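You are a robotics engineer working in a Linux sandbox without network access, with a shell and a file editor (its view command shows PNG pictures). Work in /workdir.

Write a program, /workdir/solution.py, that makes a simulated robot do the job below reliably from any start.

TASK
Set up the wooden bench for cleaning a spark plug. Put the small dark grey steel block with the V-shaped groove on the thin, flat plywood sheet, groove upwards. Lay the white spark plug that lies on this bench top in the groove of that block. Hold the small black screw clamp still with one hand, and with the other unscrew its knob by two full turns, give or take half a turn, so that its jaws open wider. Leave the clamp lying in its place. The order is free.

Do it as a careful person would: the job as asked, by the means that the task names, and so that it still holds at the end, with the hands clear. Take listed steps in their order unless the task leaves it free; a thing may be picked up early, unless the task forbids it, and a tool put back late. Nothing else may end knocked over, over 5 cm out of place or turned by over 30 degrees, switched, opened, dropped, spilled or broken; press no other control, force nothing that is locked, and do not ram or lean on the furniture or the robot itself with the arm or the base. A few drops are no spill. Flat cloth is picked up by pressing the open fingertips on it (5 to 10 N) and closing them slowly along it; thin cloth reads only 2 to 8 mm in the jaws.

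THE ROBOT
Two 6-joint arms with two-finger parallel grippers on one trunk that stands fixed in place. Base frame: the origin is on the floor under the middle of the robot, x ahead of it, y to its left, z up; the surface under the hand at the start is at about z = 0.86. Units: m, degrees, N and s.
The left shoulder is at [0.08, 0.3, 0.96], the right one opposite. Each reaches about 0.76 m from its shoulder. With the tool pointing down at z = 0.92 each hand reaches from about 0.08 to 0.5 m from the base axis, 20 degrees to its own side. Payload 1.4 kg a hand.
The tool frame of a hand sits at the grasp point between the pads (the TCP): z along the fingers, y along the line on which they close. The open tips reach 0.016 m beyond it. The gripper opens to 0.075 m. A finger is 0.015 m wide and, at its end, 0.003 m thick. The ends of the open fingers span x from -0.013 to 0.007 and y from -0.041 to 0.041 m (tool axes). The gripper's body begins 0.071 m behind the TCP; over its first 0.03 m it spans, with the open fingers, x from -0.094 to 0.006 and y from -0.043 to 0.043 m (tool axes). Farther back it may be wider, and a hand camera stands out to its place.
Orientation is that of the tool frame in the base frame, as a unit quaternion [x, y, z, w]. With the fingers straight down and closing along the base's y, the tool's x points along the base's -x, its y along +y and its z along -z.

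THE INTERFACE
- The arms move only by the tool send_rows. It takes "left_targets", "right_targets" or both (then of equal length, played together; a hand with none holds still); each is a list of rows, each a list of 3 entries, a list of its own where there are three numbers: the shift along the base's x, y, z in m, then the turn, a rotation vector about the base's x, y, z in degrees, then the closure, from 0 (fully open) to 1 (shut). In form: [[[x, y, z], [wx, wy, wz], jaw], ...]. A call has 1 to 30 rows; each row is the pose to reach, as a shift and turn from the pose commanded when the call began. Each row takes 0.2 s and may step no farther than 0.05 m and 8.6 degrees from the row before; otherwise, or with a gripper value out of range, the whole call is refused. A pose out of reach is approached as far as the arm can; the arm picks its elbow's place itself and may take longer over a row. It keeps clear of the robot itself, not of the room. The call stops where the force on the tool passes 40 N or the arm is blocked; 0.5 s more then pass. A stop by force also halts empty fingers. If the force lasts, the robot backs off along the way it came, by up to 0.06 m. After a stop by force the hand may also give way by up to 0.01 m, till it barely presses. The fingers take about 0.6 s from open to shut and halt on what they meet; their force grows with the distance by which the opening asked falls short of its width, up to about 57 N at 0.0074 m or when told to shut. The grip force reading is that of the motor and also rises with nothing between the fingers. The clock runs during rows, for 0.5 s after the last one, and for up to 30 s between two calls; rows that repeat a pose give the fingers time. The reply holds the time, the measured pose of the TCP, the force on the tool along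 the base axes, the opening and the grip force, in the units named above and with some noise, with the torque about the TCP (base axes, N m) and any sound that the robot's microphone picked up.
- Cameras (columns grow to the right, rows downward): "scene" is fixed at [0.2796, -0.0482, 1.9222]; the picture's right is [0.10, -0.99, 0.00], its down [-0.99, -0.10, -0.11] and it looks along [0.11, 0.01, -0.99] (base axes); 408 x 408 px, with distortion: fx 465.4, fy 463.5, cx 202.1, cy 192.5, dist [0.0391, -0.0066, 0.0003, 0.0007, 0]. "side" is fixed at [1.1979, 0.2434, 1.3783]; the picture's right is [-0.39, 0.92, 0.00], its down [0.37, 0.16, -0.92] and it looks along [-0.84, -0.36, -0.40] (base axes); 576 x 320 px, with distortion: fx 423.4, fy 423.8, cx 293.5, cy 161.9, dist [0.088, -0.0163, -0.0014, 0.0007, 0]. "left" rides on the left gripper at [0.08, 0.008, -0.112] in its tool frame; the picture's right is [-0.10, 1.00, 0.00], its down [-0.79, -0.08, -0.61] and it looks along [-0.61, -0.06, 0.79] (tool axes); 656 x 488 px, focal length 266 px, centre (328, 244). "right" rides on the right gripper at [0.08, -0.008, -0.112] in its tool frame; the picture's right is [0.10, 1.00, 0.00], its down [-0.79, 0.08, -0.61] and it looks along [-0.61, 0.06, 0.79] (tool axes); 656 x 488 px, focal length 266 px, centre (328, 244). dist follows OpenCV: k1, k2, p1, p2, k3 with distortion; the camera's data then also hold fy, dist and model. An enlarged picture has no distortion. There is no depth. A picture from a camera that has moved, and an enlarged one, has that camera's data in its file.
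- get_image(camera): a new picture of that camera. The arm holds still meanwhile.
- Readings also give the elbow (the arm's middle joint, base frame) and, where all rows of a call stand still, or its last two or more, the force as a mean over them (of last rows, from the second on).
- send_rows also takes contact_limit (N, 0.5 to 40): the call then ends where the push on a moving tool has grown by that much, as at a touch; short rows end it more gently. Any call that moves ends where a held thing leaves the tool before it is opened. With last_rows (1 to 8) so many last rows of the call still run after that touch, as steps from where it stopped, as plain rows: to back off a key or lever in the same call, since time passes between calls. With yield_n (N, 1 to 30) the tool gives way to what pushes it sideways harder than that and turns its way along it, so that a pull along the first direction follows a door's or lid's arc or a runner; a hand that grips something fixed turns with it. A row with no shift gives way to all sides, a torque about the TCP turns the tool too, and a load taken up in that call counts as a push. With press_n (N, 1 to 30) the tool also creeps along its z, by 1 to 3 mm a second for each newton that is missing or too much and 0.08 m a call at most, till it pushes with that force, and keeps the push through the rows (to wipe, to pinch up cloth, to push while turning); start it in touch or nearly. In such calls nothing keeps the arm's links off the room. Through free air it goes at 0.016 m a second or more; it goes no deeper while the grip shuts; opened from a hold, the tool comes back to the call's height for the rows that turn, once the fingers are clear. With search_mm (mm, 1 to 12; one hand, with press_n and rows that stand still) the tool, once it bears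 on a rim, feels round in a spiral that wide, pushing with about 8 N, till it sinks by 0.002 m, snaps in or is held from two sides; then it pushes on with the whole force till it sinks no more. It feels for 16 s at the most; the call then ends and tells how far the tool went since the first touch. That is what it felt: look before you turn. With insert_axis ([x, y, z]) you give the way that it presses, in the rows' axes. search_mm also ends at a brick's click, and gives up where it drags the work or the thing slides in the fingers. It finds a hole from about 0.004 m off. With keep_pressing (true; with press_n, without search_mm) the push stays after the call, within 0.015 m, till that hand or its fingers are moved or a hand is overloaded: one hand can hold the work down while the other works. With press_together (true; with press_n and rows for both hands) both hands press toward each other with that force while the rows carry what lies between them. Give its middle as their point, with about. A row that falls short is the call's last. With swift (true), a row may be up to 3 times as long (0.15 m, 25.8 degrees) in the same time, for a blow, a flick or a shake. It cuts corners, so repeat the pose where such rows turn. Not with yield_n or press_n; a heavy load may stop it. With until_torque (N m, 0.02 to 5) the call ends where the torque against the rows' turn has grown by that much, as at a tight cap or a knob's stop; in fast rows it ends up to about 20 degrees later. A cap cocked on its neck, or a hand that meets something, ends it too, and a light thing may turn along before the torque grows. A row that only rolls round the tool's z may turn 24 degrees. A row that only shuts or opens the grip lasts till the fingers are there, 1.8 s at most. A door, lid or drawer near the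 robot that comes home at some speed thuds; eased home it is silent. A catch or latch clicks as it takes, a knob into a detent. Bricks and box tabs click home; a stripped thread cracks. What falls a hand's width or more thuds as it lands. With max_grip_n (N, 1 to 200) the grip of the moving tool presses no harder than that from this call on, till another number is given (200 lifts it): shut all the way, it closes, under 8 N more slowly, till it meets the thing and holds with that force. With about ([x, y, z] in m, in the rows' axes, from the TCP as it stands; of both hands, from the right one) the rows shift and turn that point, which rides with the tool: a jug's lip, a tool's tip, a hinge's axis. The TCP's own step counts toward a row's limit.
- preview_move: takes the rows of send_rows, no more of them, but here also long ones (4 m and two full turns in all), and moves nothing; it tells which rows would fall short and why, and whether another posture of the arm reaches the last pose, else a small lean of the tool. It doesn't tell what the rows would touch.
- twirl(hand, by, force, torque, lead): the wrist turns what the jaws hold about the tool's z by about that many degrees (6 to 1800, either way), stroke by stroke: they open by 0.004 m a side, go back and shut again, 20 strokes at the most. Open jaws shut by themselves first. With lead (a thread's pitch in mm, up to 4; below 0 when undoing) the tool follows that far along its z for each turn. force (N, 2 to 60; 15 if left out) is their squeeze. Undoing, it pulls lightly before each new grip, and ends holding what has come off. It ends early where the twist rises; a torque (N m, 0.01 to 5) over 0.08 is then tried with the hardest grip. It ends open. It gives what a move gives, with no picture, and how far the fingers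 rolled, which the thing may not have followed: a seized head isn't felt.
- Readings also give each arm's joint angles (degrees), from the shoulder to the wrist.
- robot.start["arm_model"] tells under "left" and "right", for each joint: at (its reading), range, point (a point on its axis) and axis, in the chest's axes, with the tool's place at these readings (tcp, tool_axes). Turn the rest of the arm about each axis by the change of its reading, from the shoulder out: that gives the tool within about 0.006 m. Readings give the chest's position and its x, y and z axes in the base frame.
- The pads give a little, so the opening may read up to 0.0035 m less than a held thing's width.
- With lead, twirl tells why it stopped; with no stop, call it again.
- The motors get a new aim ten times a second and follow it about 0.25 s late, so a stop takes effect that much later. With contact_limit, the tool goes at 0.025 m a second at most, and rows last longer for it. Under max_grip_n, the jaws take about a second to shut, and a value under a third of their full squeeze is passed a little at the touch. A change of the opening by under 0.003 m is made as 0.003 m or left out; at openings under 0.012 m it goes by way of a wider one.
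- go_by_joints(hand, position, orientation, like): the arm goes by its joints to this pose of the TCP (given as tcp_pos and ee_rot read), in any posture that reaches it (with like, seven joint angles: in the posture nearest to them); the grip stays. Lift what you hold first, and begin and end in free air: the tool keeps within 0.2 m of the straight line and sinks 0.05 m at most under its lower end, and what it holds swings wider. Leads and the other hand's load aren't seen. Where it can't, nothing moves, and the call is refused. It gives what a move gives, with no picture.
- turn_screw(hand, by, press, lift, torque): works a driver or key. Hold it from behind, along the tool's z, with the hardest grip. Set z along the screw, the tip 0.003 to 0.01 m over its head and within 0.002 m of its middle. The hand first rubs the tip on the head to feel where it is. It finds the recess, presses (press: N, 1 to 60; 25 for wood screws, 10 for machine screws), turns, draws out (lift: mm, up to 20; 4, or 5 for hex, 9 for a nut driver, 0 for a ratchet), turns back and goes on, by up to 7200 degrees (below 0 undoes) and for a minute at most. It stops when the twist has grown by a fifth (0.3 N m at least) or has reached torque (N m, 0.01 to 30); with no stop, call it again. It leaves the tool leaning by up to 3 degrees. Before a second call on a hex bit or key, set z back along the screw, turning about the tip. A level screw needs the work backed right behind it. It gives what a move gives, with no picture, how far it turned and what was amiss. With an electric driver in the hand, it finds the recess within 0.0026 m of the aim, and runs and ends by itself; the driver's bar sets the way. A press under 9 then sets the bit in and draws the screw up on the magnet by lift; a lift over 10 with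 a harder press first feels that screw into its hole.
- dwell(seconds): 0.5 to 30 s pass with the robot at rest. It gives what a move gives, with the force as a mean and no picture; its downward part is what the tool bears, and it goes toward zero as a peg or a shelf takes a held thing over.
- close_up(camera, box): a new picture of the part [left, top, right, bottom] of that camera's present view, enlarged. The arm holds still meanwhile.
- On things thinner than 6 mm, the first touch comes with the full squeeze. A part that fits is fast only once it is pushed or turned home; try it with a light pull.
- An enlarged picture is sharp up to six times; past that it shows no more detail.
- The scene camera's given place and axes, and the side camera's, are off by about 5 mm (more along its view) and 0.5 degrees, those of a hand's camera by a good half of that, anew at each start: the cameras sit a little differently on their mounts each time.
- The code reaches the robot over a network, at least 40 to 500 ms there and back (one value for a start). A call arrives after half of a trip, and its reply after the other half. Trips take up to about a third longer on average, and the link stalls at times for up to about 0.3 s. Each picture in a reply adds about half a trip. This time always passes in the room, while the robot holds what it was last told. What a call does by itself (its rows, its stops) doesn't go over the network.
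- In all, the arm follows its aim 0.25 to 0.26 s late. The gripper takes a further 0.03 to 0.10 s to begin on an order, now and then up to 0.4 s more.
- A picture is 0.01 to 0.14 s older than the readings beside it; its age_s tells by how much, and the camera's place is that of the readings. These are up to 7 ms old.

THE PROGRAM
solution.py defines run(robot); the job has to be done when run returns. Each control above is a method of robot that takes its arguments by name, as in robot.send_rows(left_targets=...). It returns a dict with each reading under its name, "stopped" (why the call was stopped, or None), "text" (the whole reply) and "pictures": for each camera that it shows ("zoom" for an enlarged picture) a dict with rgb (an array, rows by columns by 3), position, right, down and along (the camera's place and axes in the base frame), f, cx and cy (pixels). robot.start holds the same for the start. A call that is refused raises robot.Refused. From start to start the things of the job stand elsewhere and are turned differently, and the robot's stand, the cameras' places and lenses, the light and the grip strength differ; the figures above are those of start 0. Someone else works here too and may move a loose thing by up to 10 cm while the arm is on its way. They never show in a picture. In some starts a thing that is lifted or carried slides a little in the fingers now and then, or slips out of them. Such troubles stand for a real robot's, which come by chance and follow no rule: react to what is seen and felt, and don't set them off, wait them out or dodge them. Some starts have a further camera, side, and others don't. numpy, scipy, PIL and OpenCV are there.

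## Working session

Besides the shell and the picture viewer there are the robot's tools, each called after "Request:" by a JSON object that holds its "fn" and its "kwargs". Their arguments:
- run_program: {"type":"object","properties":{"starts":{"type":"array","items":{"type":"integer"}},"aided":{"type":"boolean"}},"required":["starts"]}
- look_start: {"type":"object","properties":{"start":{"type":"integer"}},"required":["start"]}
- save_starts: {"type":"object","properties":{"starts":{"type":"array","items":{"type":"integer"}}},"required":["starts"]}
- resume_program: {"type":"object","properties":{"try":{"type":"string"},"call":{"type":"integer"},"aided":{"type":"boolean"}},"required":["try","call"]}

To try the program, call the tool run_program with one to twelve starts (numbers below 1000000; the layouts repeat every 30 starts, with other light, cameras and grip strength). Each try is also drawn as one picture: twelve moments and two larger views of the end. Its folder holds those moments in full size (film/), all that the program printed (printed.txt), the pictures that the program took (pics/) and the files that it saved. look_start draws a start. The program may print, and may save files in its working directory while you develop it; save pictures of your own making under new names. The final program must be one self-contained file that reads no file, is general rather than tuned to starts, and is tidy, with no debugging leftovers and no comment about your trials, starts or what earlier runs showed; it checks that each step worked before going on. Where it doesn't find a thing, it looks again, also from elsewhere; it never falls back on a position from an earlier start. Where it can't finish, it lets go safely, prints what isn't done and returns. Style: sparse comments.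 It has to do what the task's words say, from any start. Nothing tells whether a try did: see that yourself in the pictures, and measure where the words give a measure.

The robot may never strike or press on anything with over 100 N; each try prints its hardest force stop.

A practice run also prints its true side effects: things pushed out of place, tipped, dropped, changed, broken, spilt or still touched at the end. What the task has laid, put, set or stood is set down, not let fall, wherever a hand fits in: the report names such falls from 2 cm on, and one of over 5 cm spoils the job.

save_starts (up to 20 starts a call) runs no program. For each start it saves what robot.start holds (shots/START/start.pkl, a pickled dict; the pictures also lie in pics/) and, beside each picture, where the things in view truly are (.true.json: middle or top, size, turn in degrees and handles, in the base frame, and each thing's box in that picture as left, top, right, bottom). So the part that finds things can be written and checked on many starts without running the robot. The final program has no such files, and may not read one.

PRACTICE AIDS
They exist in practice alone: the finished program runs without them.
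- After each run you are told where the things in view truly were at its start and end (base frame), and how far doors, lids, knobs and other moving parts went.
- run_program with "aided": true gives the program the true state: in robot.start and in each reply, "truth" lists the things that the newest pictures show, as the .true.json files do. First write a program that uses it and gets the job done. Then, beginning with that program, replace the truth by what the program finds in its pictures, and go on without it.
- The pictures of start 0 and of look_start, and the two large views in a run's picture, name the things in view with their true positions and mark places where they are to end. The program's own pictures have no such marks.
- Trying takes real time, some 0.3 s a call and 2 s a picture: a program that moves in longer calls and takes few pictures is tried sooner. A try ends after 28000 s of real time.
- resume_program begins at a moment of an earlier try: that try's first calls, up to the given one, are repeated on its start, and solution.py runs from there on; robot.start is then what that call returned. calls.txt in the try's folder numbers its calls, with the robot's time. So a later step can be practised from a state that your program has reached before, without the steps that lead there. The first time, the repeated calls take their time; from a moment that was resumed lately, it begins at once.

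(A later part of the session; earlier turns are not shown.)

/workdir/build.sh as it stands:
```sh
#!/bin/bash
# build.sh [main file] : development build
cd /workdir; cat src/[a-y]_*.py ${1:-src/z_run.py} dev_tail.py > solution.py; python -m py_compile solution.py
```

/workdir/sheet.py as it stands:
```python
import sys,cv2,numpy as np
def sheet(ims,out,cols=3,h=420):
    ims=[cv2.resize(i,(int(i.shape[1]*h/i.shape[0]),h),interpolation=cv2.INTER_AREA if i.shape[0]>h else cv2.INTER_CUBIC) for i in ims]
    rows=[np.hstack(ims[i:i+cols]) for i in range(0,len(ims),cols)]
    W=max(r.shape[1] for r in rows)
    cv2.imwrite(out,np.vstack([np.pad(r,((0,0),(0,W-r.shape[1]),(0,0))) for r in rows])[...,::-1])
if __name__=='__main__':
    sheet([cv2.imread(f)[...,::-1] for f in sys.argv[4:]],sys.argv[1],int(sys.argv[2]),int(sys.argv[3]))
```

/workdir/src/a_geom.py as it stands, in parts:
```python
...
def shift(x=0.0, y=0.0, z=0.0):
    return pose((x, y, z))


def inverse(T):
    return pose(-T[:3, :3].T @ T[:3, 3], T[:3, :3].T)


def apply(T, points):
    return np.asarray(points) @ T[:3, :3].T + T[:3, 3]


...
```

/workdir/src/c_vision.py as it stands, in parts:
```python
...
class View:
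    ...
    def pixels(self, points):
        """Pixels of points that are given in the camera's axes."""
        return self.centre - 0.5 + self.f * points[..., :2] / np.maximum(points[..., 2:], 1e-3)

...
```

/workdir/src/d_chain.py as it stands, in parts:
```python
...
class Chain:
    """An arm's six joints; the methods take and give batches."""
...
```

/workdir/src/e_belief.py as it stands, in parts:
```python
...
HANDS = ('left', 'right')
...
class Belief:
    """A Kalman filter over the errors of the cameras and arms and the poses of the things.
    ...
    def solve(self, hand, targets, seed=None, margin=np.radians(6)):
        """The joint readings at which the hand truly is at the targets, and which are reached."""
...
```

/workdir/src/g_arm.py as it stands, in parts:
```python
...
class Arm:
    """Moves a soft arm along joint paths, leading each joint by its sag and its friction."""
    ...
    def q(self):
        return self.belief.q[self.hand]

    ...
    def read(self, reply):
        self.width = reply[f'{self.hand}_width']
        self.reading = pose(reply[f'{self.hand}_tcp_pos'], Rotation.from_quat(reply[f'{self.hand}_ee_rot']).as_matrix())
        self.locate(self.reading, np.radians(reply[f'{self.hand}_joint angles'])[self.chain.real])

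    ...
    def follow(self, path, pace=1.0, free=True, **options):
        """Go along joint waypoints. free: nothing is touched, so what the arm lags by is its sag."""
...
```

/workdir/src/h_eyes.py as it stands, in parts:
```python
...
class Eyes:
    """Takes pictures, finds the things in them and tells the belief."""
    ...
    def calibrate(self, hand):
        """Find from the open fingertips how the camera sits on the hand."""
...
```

```bash
cd /workdir; cat runs/008_start0/log.txt; cat runs/008_start9/log.txt | cut -c1-200; python sheet.py v/a.png 6 280 runs/008_start0/fit*.jpg
```

```text
[1 t0] fit#1 left:left score 0.59 share 1.00 step [-0.94 -1.79  4.28] [ 0.1  -0.03 -0.05] at (398.2,300.4,882.7 h-179.9 t179.6) 0.3s
[2 t6] parked [ 0.1  -0.68 -0.27  0.58  0.47  0.24] [-0.1   0.68  0.27 -0.58 -0.47 -0.24]
[3 t6] fit#2 right:right score 0.59 share 1.00 step [0.49 1.06 1.47] [0.04 0.04 0.07] at (401.0,-302.4,885.5 h179.9 t179.4) 0.2s
[4 t12] parked [ 0.17 -0.77 -0.1   0.34  0.    0.22] [-0.17  0.77  0.1  -0.34 -0.   -0.22]
[5 t12]   cand stand 0.64(553.0,74.0,860.0 h0.0 t0.0) 0.35(389.0,238.0,860.0 h92.0 t0.0) 0.35(526.0,74.0,860.0 h0.0 t0.0)
[6 t12] fit#3 scene:stand score 0.52 share 1.00 step [  3.91   2.42 -11.11] [ 0.72  3.85 -0.29] at (549.8,69.7,870.8 h-0.1 t3.9) 0.1s
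[7 t12] fit#4 scene:stand score 0.52 share 1.00 step [  6.99   2.72 -12.27] [ 0.95  3.4  -4.16] at (549.7,69.6,871.9 h179.8 t4.0) 0.1s
[7 t12] fit#5 scene:stand score 0.52 share 1.00 step [  3.91   2.42 -11.11] [ 0.72  3.85 -0.29] at (549.8,69.7,870.8 h-0.1 t3.9) 0.1s
[7 t12] find stand scene True (535.5,115.3,860.0 h-0.3 t0.9) 1.8s
[8 t12]   cand clamp 0.53(535.5,101.8,944.0 h0.0 t0.0) 0.30(550.5,101.8,944.0 h0.0 t0.0) 0.26(516.0,83.8,944.0 h-96.0 t0.0)
[9 t12] fit#6 scene:clamp score 0.68 share 1.00 step [ 0.68 -0.05  0.27] [-0.41 -0.54  0.44] at (535.6,101.2,943.7 h-0.4 t0.7) 0.4s
[9 t12] fit#7 scene:clamp score 0.68 share 1.00 step [ 0.68 -0.05  0.27] [-0.41 -0.54  0.44] at (535.6,101.2,943.7 h-0.4 t0.7) 0.4s
[9 t12] find clamp scene True (539.2,98.4,944.0 h-0.3 t0.3) 1.1s
[10 t12]   cand sheet 0.49(468.5,-173.0,860.0 h34.5 t0.0) 0.29(591.0,-337.5,860.0 h36.0 t0.0) 0.29(475.5,-113.5,860.0 h124.5 t0.0)
[11 t12]   cand sheet 0.36(601.5,230.5,860.0 h91.5 t0.0) 0.35(598.0,307.5,860.0 h88.5 t0.0) 0.34(531.5,304.0,860.0 h90.0 t0.0)
[12 t12] fit#8 scene:sheet score 0.14 share 1.00 step [ 5.43 -3.08 17.22] [-0.69 -4.03 -0.94] at (473.8,-177.1,843.0 h35.8 t4.0) 0.2s
[13 t12] fit#9 scene:sheet score 0.35 share 0.77 step [ 2.56  5.94 -3.44] [ 0.7  -0.44 -0.03] at (595.5,227.2,862.7 h91.5 t0.8) 0.2s
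[13 t12] fit#10 scene:sheet score 0.35 share 0.77 step [ 2.56  5.94 -3.44] [ 0.7  -0.44 -0.03] at (595.5,227.2,862.7 h91.5 t0.8) 0.2s
[13 t12] find sheet scene True (591.6,222.8,860.2 h91.5 t0.3) 1.2s
[14 t12]   cand block 0.33(660.5,-152.5,860.0 h157.5 t0.0) 0.28(372.5,-305.0,860.0 h120.0 t0.0) 0.28(342.5,-266.0,860.0 h127.5 t0.0)
[15 t12]   cand block 0.37(585.5,76.5,860.0 h0.0 t0.0) 0.34(490.0,134.0,860.0 h7.5 t0.0) 0.33(500.5,106.5,860.0 h90.0 t0.0)
[16 t12]   cand block 0.31(496.0,441.5,860.0 h90.0 t0.0) 0.29(427.0,201.5,860.0 h60.0 t0.0) 0.27(496.0,414.0,860.0 h90.0 t0.0)
[17 t12] fit#11 scene:block score 0.00 share 0.30 step [0. 0. 0.] [0. 0. 0.] at (585.5,76.5,860.0 h0.0 t0.0) 0.1s
[18 t12] fit#12 scene:block score 0.00 share 0.00 step [0. 0. 0.] [0. 0. 0.] at (490.0,134.0,860.0 h7.5 t0.0) 0.0s
[19 t12] fit#13 scene:block score 0.44 share 0.96 step [ 23.26 -50.3    3.57] [-0.09 -0.51 -5.3 ] at (713.0,-170.6,860.4 h162.8 t0.1) 0.2s
[20 t12] fit#14 scene:block score 0.00 share 0.00 step [0. 0. 0.] [0. 0. 0.] at (500.5,106.5,866.0 h90.0 t0.0) 0.0s
[20 t12] fit#15 scene:block score 0.44 share 0.96 step [ 23.26 -50.3    3.57] [-0.09 -0.51 -5.3 ] at (713.0,-170.6,860.4 h162.8 t0.1) 0.1s
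[20 t12] find block scene True (707.0,-169.3,860.0 h162.7 t0.0) 2.8s
[21 t12]   cand plug 0.28(634.0,-125.0,869.0 h97.5 t0.0) 0.26(658.0,-144.5,869.0 h0.0 t0.0) 0.25(632.5,-143.0,869.0 h-15.0 t0.0)
[22 t12]   cand plug 0.40(414.0,211.0,869.0 h-135.0 t0.0) 0.39(599.5,76.0,869.0 h180.0 t0.0) 0.38(583.0,76.0,869.0 h180.0 t0.0)
[23 t12]   cand plug 0.48(411.0,214.5,869.0 h-127.5 t0.0) 0.32(421.5,228.0,869.0 h-127.5 t0.0) 0.31(391.5,189.0,869.0 h52.5 t0.0)
[24 t12] fit#16 scene:plug score 0.50 share 1.00 step [ 0.61  0.62 -0.26] [ 0.04 -0.02  1.28] at (410.4,213.8,869.2 h-128.8 t0.1) 0.2s
[25 t12] fit#17 scene:plug score 0.16 share 0.26 step [ 0.63  1.18 -0.14] [ 0.   -0.03 -0.43] at (598.4,75.3,869.0 h-179.6 t0.0) 0.1s
[26 t12] fit#18 scene:plug score 0.22 share 0.29 step [-10.95 -35.68   3.9 ] [0.33 0.74 7.43] at (617.6,90.4,868.9 h172.5 t0.0) 0.1s
[26 t12] fit#19 scene:plug score 0.50 share 1.00 step [ 0.61  0.62 -0.26] [ 0.04 -0.02  1.28] at (410.4,213.8,869.2 h-128.8 t0.1) 0.2s
[26 t12] find plug scene True (410.6,213.4,869.0 h-128.7 t0.1) 2.6s
[27 t12] fit#20 side:stand score 0.27 share 0.89 step [-39.24 -29.36  19.05] [ 0.98 -0.72  0.2 ] at (518.7,61.4,879.2 h0.2 t2.2) 0.2s
[28 t12] fit#21 side:clamp score 0.46 share 0.98 step [-42.4   -3.48   7.  ] [ 0.32 -0.48  0.37] at (539.8,53.6,944.2 h-0.1 t0.7) 0.4s
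[29 t12] fit#22 side:sheet score 0.34 share 0.39 step [-0.45  0.49 -4.66] [-0.07  0.16  0.96] at (596.0,212.6,861.6 h90.3 t0.9) 0.1s
[30 t12] fit#23 side:block score 0.19 share 1.00 step [-0.63 -4.93 -3.08] [-0.03 -0.28  0.46] at (709.8,-181.5,865.8 h162.0 t0.5) 0.1s
[31 t12] fit#24 side:plug score 0.19 share 1.00 step [-2.48  2.95  1.24] [-0.65 -1.06  0.32] at (417.8,202.7,865.8 h-128.6 t0.9) 0.2s
[31 t12] stand (534.9,98.8,860.0 h-1.1 t1.3)
[31 t12] clamp (535.0,85.5,944.0 h-1.1 t0.6)
[31 t12] sheet (593.0,213.5,860.0 h90.4 t0.5)
[31 t12] block (708.8,-181.1,860.0 h162.0 t0.0)
[31 t12] plug (416.8,204.9,869.0 h-129.5 t0.1)
[31 t12] cpu 12.07416199
[1 t0] fit#1 left:left score 0.57 share 1.00 step [ 0.28 -1.01  1.33] [ 0.07 -0.03 -0.03] at (395.7,300.0,886.1 h179.5 t179.4) 0.3s
[2 t6] parked [ 0.1  -0.69 -0.4   0.61 -0.09  0.32] [-0.1   0.69  0.4  -0.61  0.09 -0.32]
[3 t6] fit#2 right:right score 0.60 share 1.00 step [0.19 2.02 5.15] [0.02 0.03 0.02] at (402.4,-302.2,882.6 h-179.9 t179.6) 0.2s
[4 t11] parked [ 0.12 -0.72 -0.16  0.47 -0.18  0.44] [-0.12  0.72  0.16 -0.47  0.18 -0.44]
[5 t11]   cand stand 0.60(602.0,53.0,860.0 h0.0 t0.0) 0.41(565.0,53.0,860.0 h0.0 t0.0) 0.38(632.0,53.0,860.0 h0.0 t0.0)
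[6 t11] fit#3 scene:stand score 0.83 share 1.00 step [3.46 1.32 3.15] [-0.13  0.16  0.01] at (604.7,55.2,856.6 h-0.0 t0.2) 0.2s
[7 t11] fit#4 scene:stand score 0.82 share 1.00 step [3.44 1.32 3.29] [-0.11 -0.78 -3.88] at (604.7,55.2,856.5 h180.0 t0.1) 0.1s
[7 t11] fit#5 scene:stand score 0.83 share 1.00 step [3.46 1.32 3.15] [-0.13  0.16  0.01] at (604.7,55.2,856.6 h-0.0 t0.2) 0.2s
[7 t11] find stand scene True (602.0,54.9,860.0 h-0.0 t0.0) 1.9s
[8 t11]   cand clamp 0.62(600.5,41.4,944.0 h0.0 t0.0) 0.29(603.5,68.4,944.0 h176.0 t0.0) 0.28(584.0,50.4,944.0 h-92.0 t0.0)
[9 t11] fit#6 scene:clamp score 0.79 share 1.00 step [0.8  0.05 0.31] [-0.11 -0.09  0.07] at (601.0,42.0,943.7 h-0.1 t0.1) 0.4s
[9 t11] fit#7 scene:clamp score 0.79 share 1.00 step [0.8  0.05 0.31] [-0.11 -0.09  0.07] at (601.0,42.0,943.7 h-0.1 t0.1) 0.4s
[9 t11] find clamp scene True (600.8,42.9,943.9 h-0.1 t0.1) 1.1s
[10 t11]   cand sheet 0.59(493.0,-197.5,860.0 h79.5 t0.0) 0.33(458.0,-152.0,860.0 h169.5 t0.0) 0.32(297.0,-75.0,860.0 h87.0 t0.0)
[11 t11]   cand sheet 0.39(650.5,255.0,860.0 h90.0 t0.0) 0.39(650.5,167.5,860.0 h90.0 t0.0) 0.30(692.5,216.5,860.0 h0.0 t0.0)
[12 t11] fit#8 scene:sheet score 0.76 share 1.00 step [-0.1   1.04  1.63] [-0.12  0.18 -0.04] at (493.4,-198.0,858.2 h79.5 t0.2) 0.2s
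[12 t11] fit#9 scene:sheet score 0.76 share 1.00 step [-0.1   1.04  1.63] [-0.12  0.18 -0.04] at (493.4,-198.0,858.2 h79.5 t0.2) 0.2s
[12 t11] find sheet scene True (490.9,-200.3,859.8 h79.5 t0.1) 1.0s
[13 t11]   cand block 0.37(540.0,-380.5,860.0 h90.0 t0.0) 0.33(617.0,-137.5,860.0 h75.0 t0.0) 0.32(611.0,-169.0,860.0 h75.0 t0.0)
[14 t11]   cand block 0.48(443.5,13.0,860.0 h165.0 t0.0) 0.42(550.5,63.0,860.0 h90.0 t0.0) 0.41(657.5,72.0,860.0 h90.0 t0.0)
[15 t11]   cand block 0.36(541.5,325.0,860.0 h90.0 t0.0) 0.35(540.0,225.5,860.0 h90.0 t0.0) 0.34(540.0,191.0,860.0 h90.0 t0.0)
[16 t11] fit#10 scene:block score 0.52 share 1.00 step [-0.1   1.04 -0.17] [-0.07 -0.45 -1.13] at (444.2,12.2,859.9 h166.2 t0.2) 0.2s
[17 t11] fit#11 scene:block score 0.00 share 0.00 step [0. 0. 0.] [0. 0. 0.] at (550.5,63.0,860.0 h90.0 t0.0) 0.0s
[18 t11] fit#12 scene:block score 0.00 share 0.00 step [0. 0. 0.] [0. 0. 0.] at (657.5,72.0,860.0 h90.0 t0.0) 0.0s
[19 t11] fit#13 scene:block score 0.00 share 0.00 step [0. 0. 0.] [0. 0. 0.] at (552.0,47.5,860.0 h90.0 t0.0) 0.0s
[19 t11] fit#14 scene:block score 0.52 share 1.00 step [-0.1   1.04 -0.17] [-0.07 -0.45 -1.13] at (444.2,12.2,859.9 h166.2 t0.2) 0.2s
[19 t11] find block scene True (444.3,12.8,860.0 h166.2 t0.1) 2.8s
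[20 t11]   cand plug 0.26(367.5,-138.5,869.0 h90.0 t0.0) 0.25(559.0,-348.0,869.0 h75.0 t0.0) 0.25(557.5,-364.5,869.0 h75.0 t0.0)
[21 t11]   cand plug 0.50(445.5,161.5,869.0 h172.5 t0.0) 0.41(550.0,49.0,869.0 h90.0 t0.0) 0.37(551.5,64.0,869.0 h90.0 t0.0)
[22 t11]   cand plug 0.28(408.0,500.5,869.0 h-90.0 t0.0) 0.27(405.0,481.0,869.0 h-82.5 t0.0) 0.26(408.0,431.5,869.0 h90.0 t0.0)
[23 t11] fit#15 scene:plug score 0.54 share 1.00 step [ 0.78 -1.43  0.57] [-0.06 -0.74 -3.21] at (444.9,163.1,868.8 h175.8 t0.0) 0.2s
[24 t11] fit#16 scene:plug score 0.00 share 0.00 step [0. 0. 0.] [0. 0. 0.] at (550.0,49.0,869.0 h90.0 t0.0) 0.0s
[24 t11] fit#17 scene:plug score 0.54 share 1.00 step [ 0.78 -1.43  0.57] [-0.06 -0.74 -3.21] at (444.9,163.1,868.8 h175.8 t0.0) 0.2s
[24 t11] find plug scene True (444.9,163.4,869.0 h175.7 t0.0) 2.5s
[25 t11] fit#18 side:stand score 0.47 share 0.93 step [  2.08   1.16 -21.83] [ 0.32  0.36 -0.05] at (607.7,73.7,866.5 h-0.5 t0.5) 0.3s
[26 t11] fit#19 side:clamp score 0.66 share 0.82 step [0.95 2.44 5.82] [-0.82 -0.99  0.36] at (600.2,45.8,939.7 h0.4 t1.0) 0.1s
[27 t11] fit#20 side:sheet score 0.55 share 0.68 step [ 1.9   2.83 -0.22] [-0.18  0.6  -0.1 ] at (490.8,-191.1,857.3 h79.1 t0.3) 0.1s
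[28 t11] fit#21 side:block score 0.50 share 1.00 step [-0.47  0.03  0.62] [ 0.09 -0.03  0.07] at (445.9,17.7,859.8 h166.1 t0.2) 0.0s
[29 t11] fit#22 side:plug score 0.49 share 1.00 step [-1.26 -0.1   0.31] [0.   0.11 0.22] at (448.1,166.9,869.0 h175.7 t0.2) 0.0s
[29 t11] stand (603.2,57.3,861.0 h0.1 t0.4)
[29 t11] clamp (602.3,45.3,943.4 h0.1 t0.2)
[29 t11] sheet (495.5,-196.5,859.5 h79.5 t0.3)
[29 t11] block (448.6,15.7,860.0 h166.3 t0.2)
[29 t11] plug (449.3,165.3,869.1 h175.9 t0.2)
[29 t11] cpu 11.231935156
```

View /workdir/v/a.png

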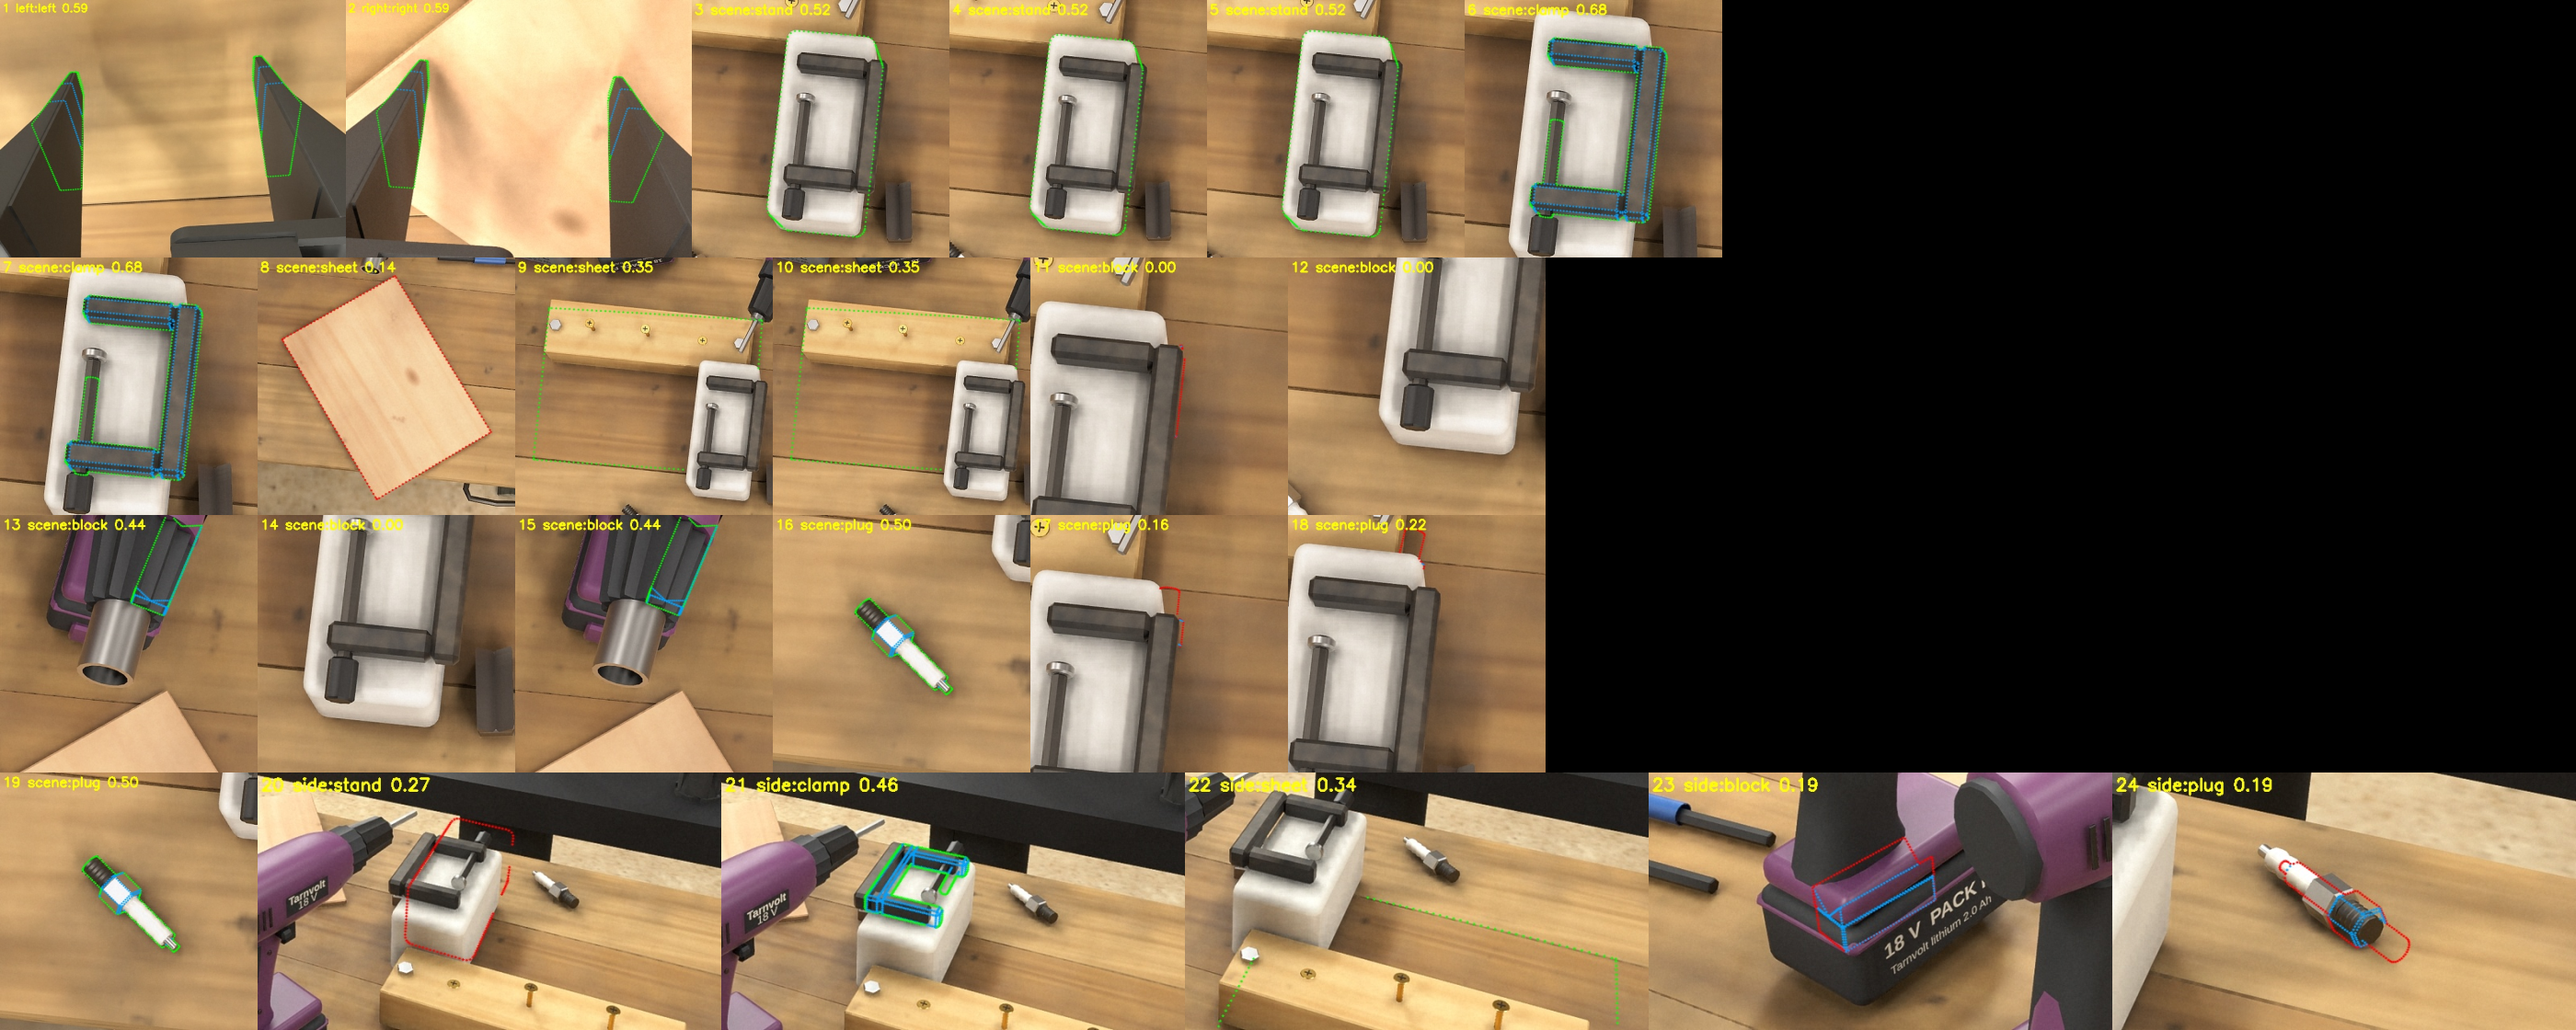

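```bash
cd /workdir; cat > exp_main.py <<'EOF'
PARK = np.radians([-55, 10, 75, 80, 90, 0])
def run(robot):
    belief = Belief({h: Chain(robot.start, h) for h in HANDS})
    arms = {h: Arm(robot, belief, h) for h in HANDS}
    arms['left'].other, arms['right'].other = arms['right'], arms['left']
    for a in arms.values(): a.read(robot.start)
    eyes = Eyes(robot, belief, arms)
    for h, a in arms.items():
        eyes.calibrate(h)
        a.follow([a.solve(shift(z=0.06) @ a.tool)[0], np.r_[a.q[0], PARK[1:]], PARK])
    for cam, k in (('scene', 6), ('side', 4)):
        if cam not in eyes.whole: continue
        w = eyes.whole[cam]
        robot.get_image(camera=cam)
        pts = np.array([(x, y, z) for x in np.arange(.33, .76, .02) for y in np.arange(-.5, .5, .02) for z in (.86,)])
        at = w.pixels(apply(inverse(w.pose), pts)); size = w.size // k
        for i, j in sorted({tuple(c) for c in (at // size).astype(int)}):
            if 0 <= i < k and 0 <= j < k:
                robot.close_up(camera=cam, box=[int(v) for v in (i * size[0], j * size[1], (i + 1) * size[0], (j + 1) * size[1])])
EOF
./build.sh exp_main.py
```

```text
(no output)
```

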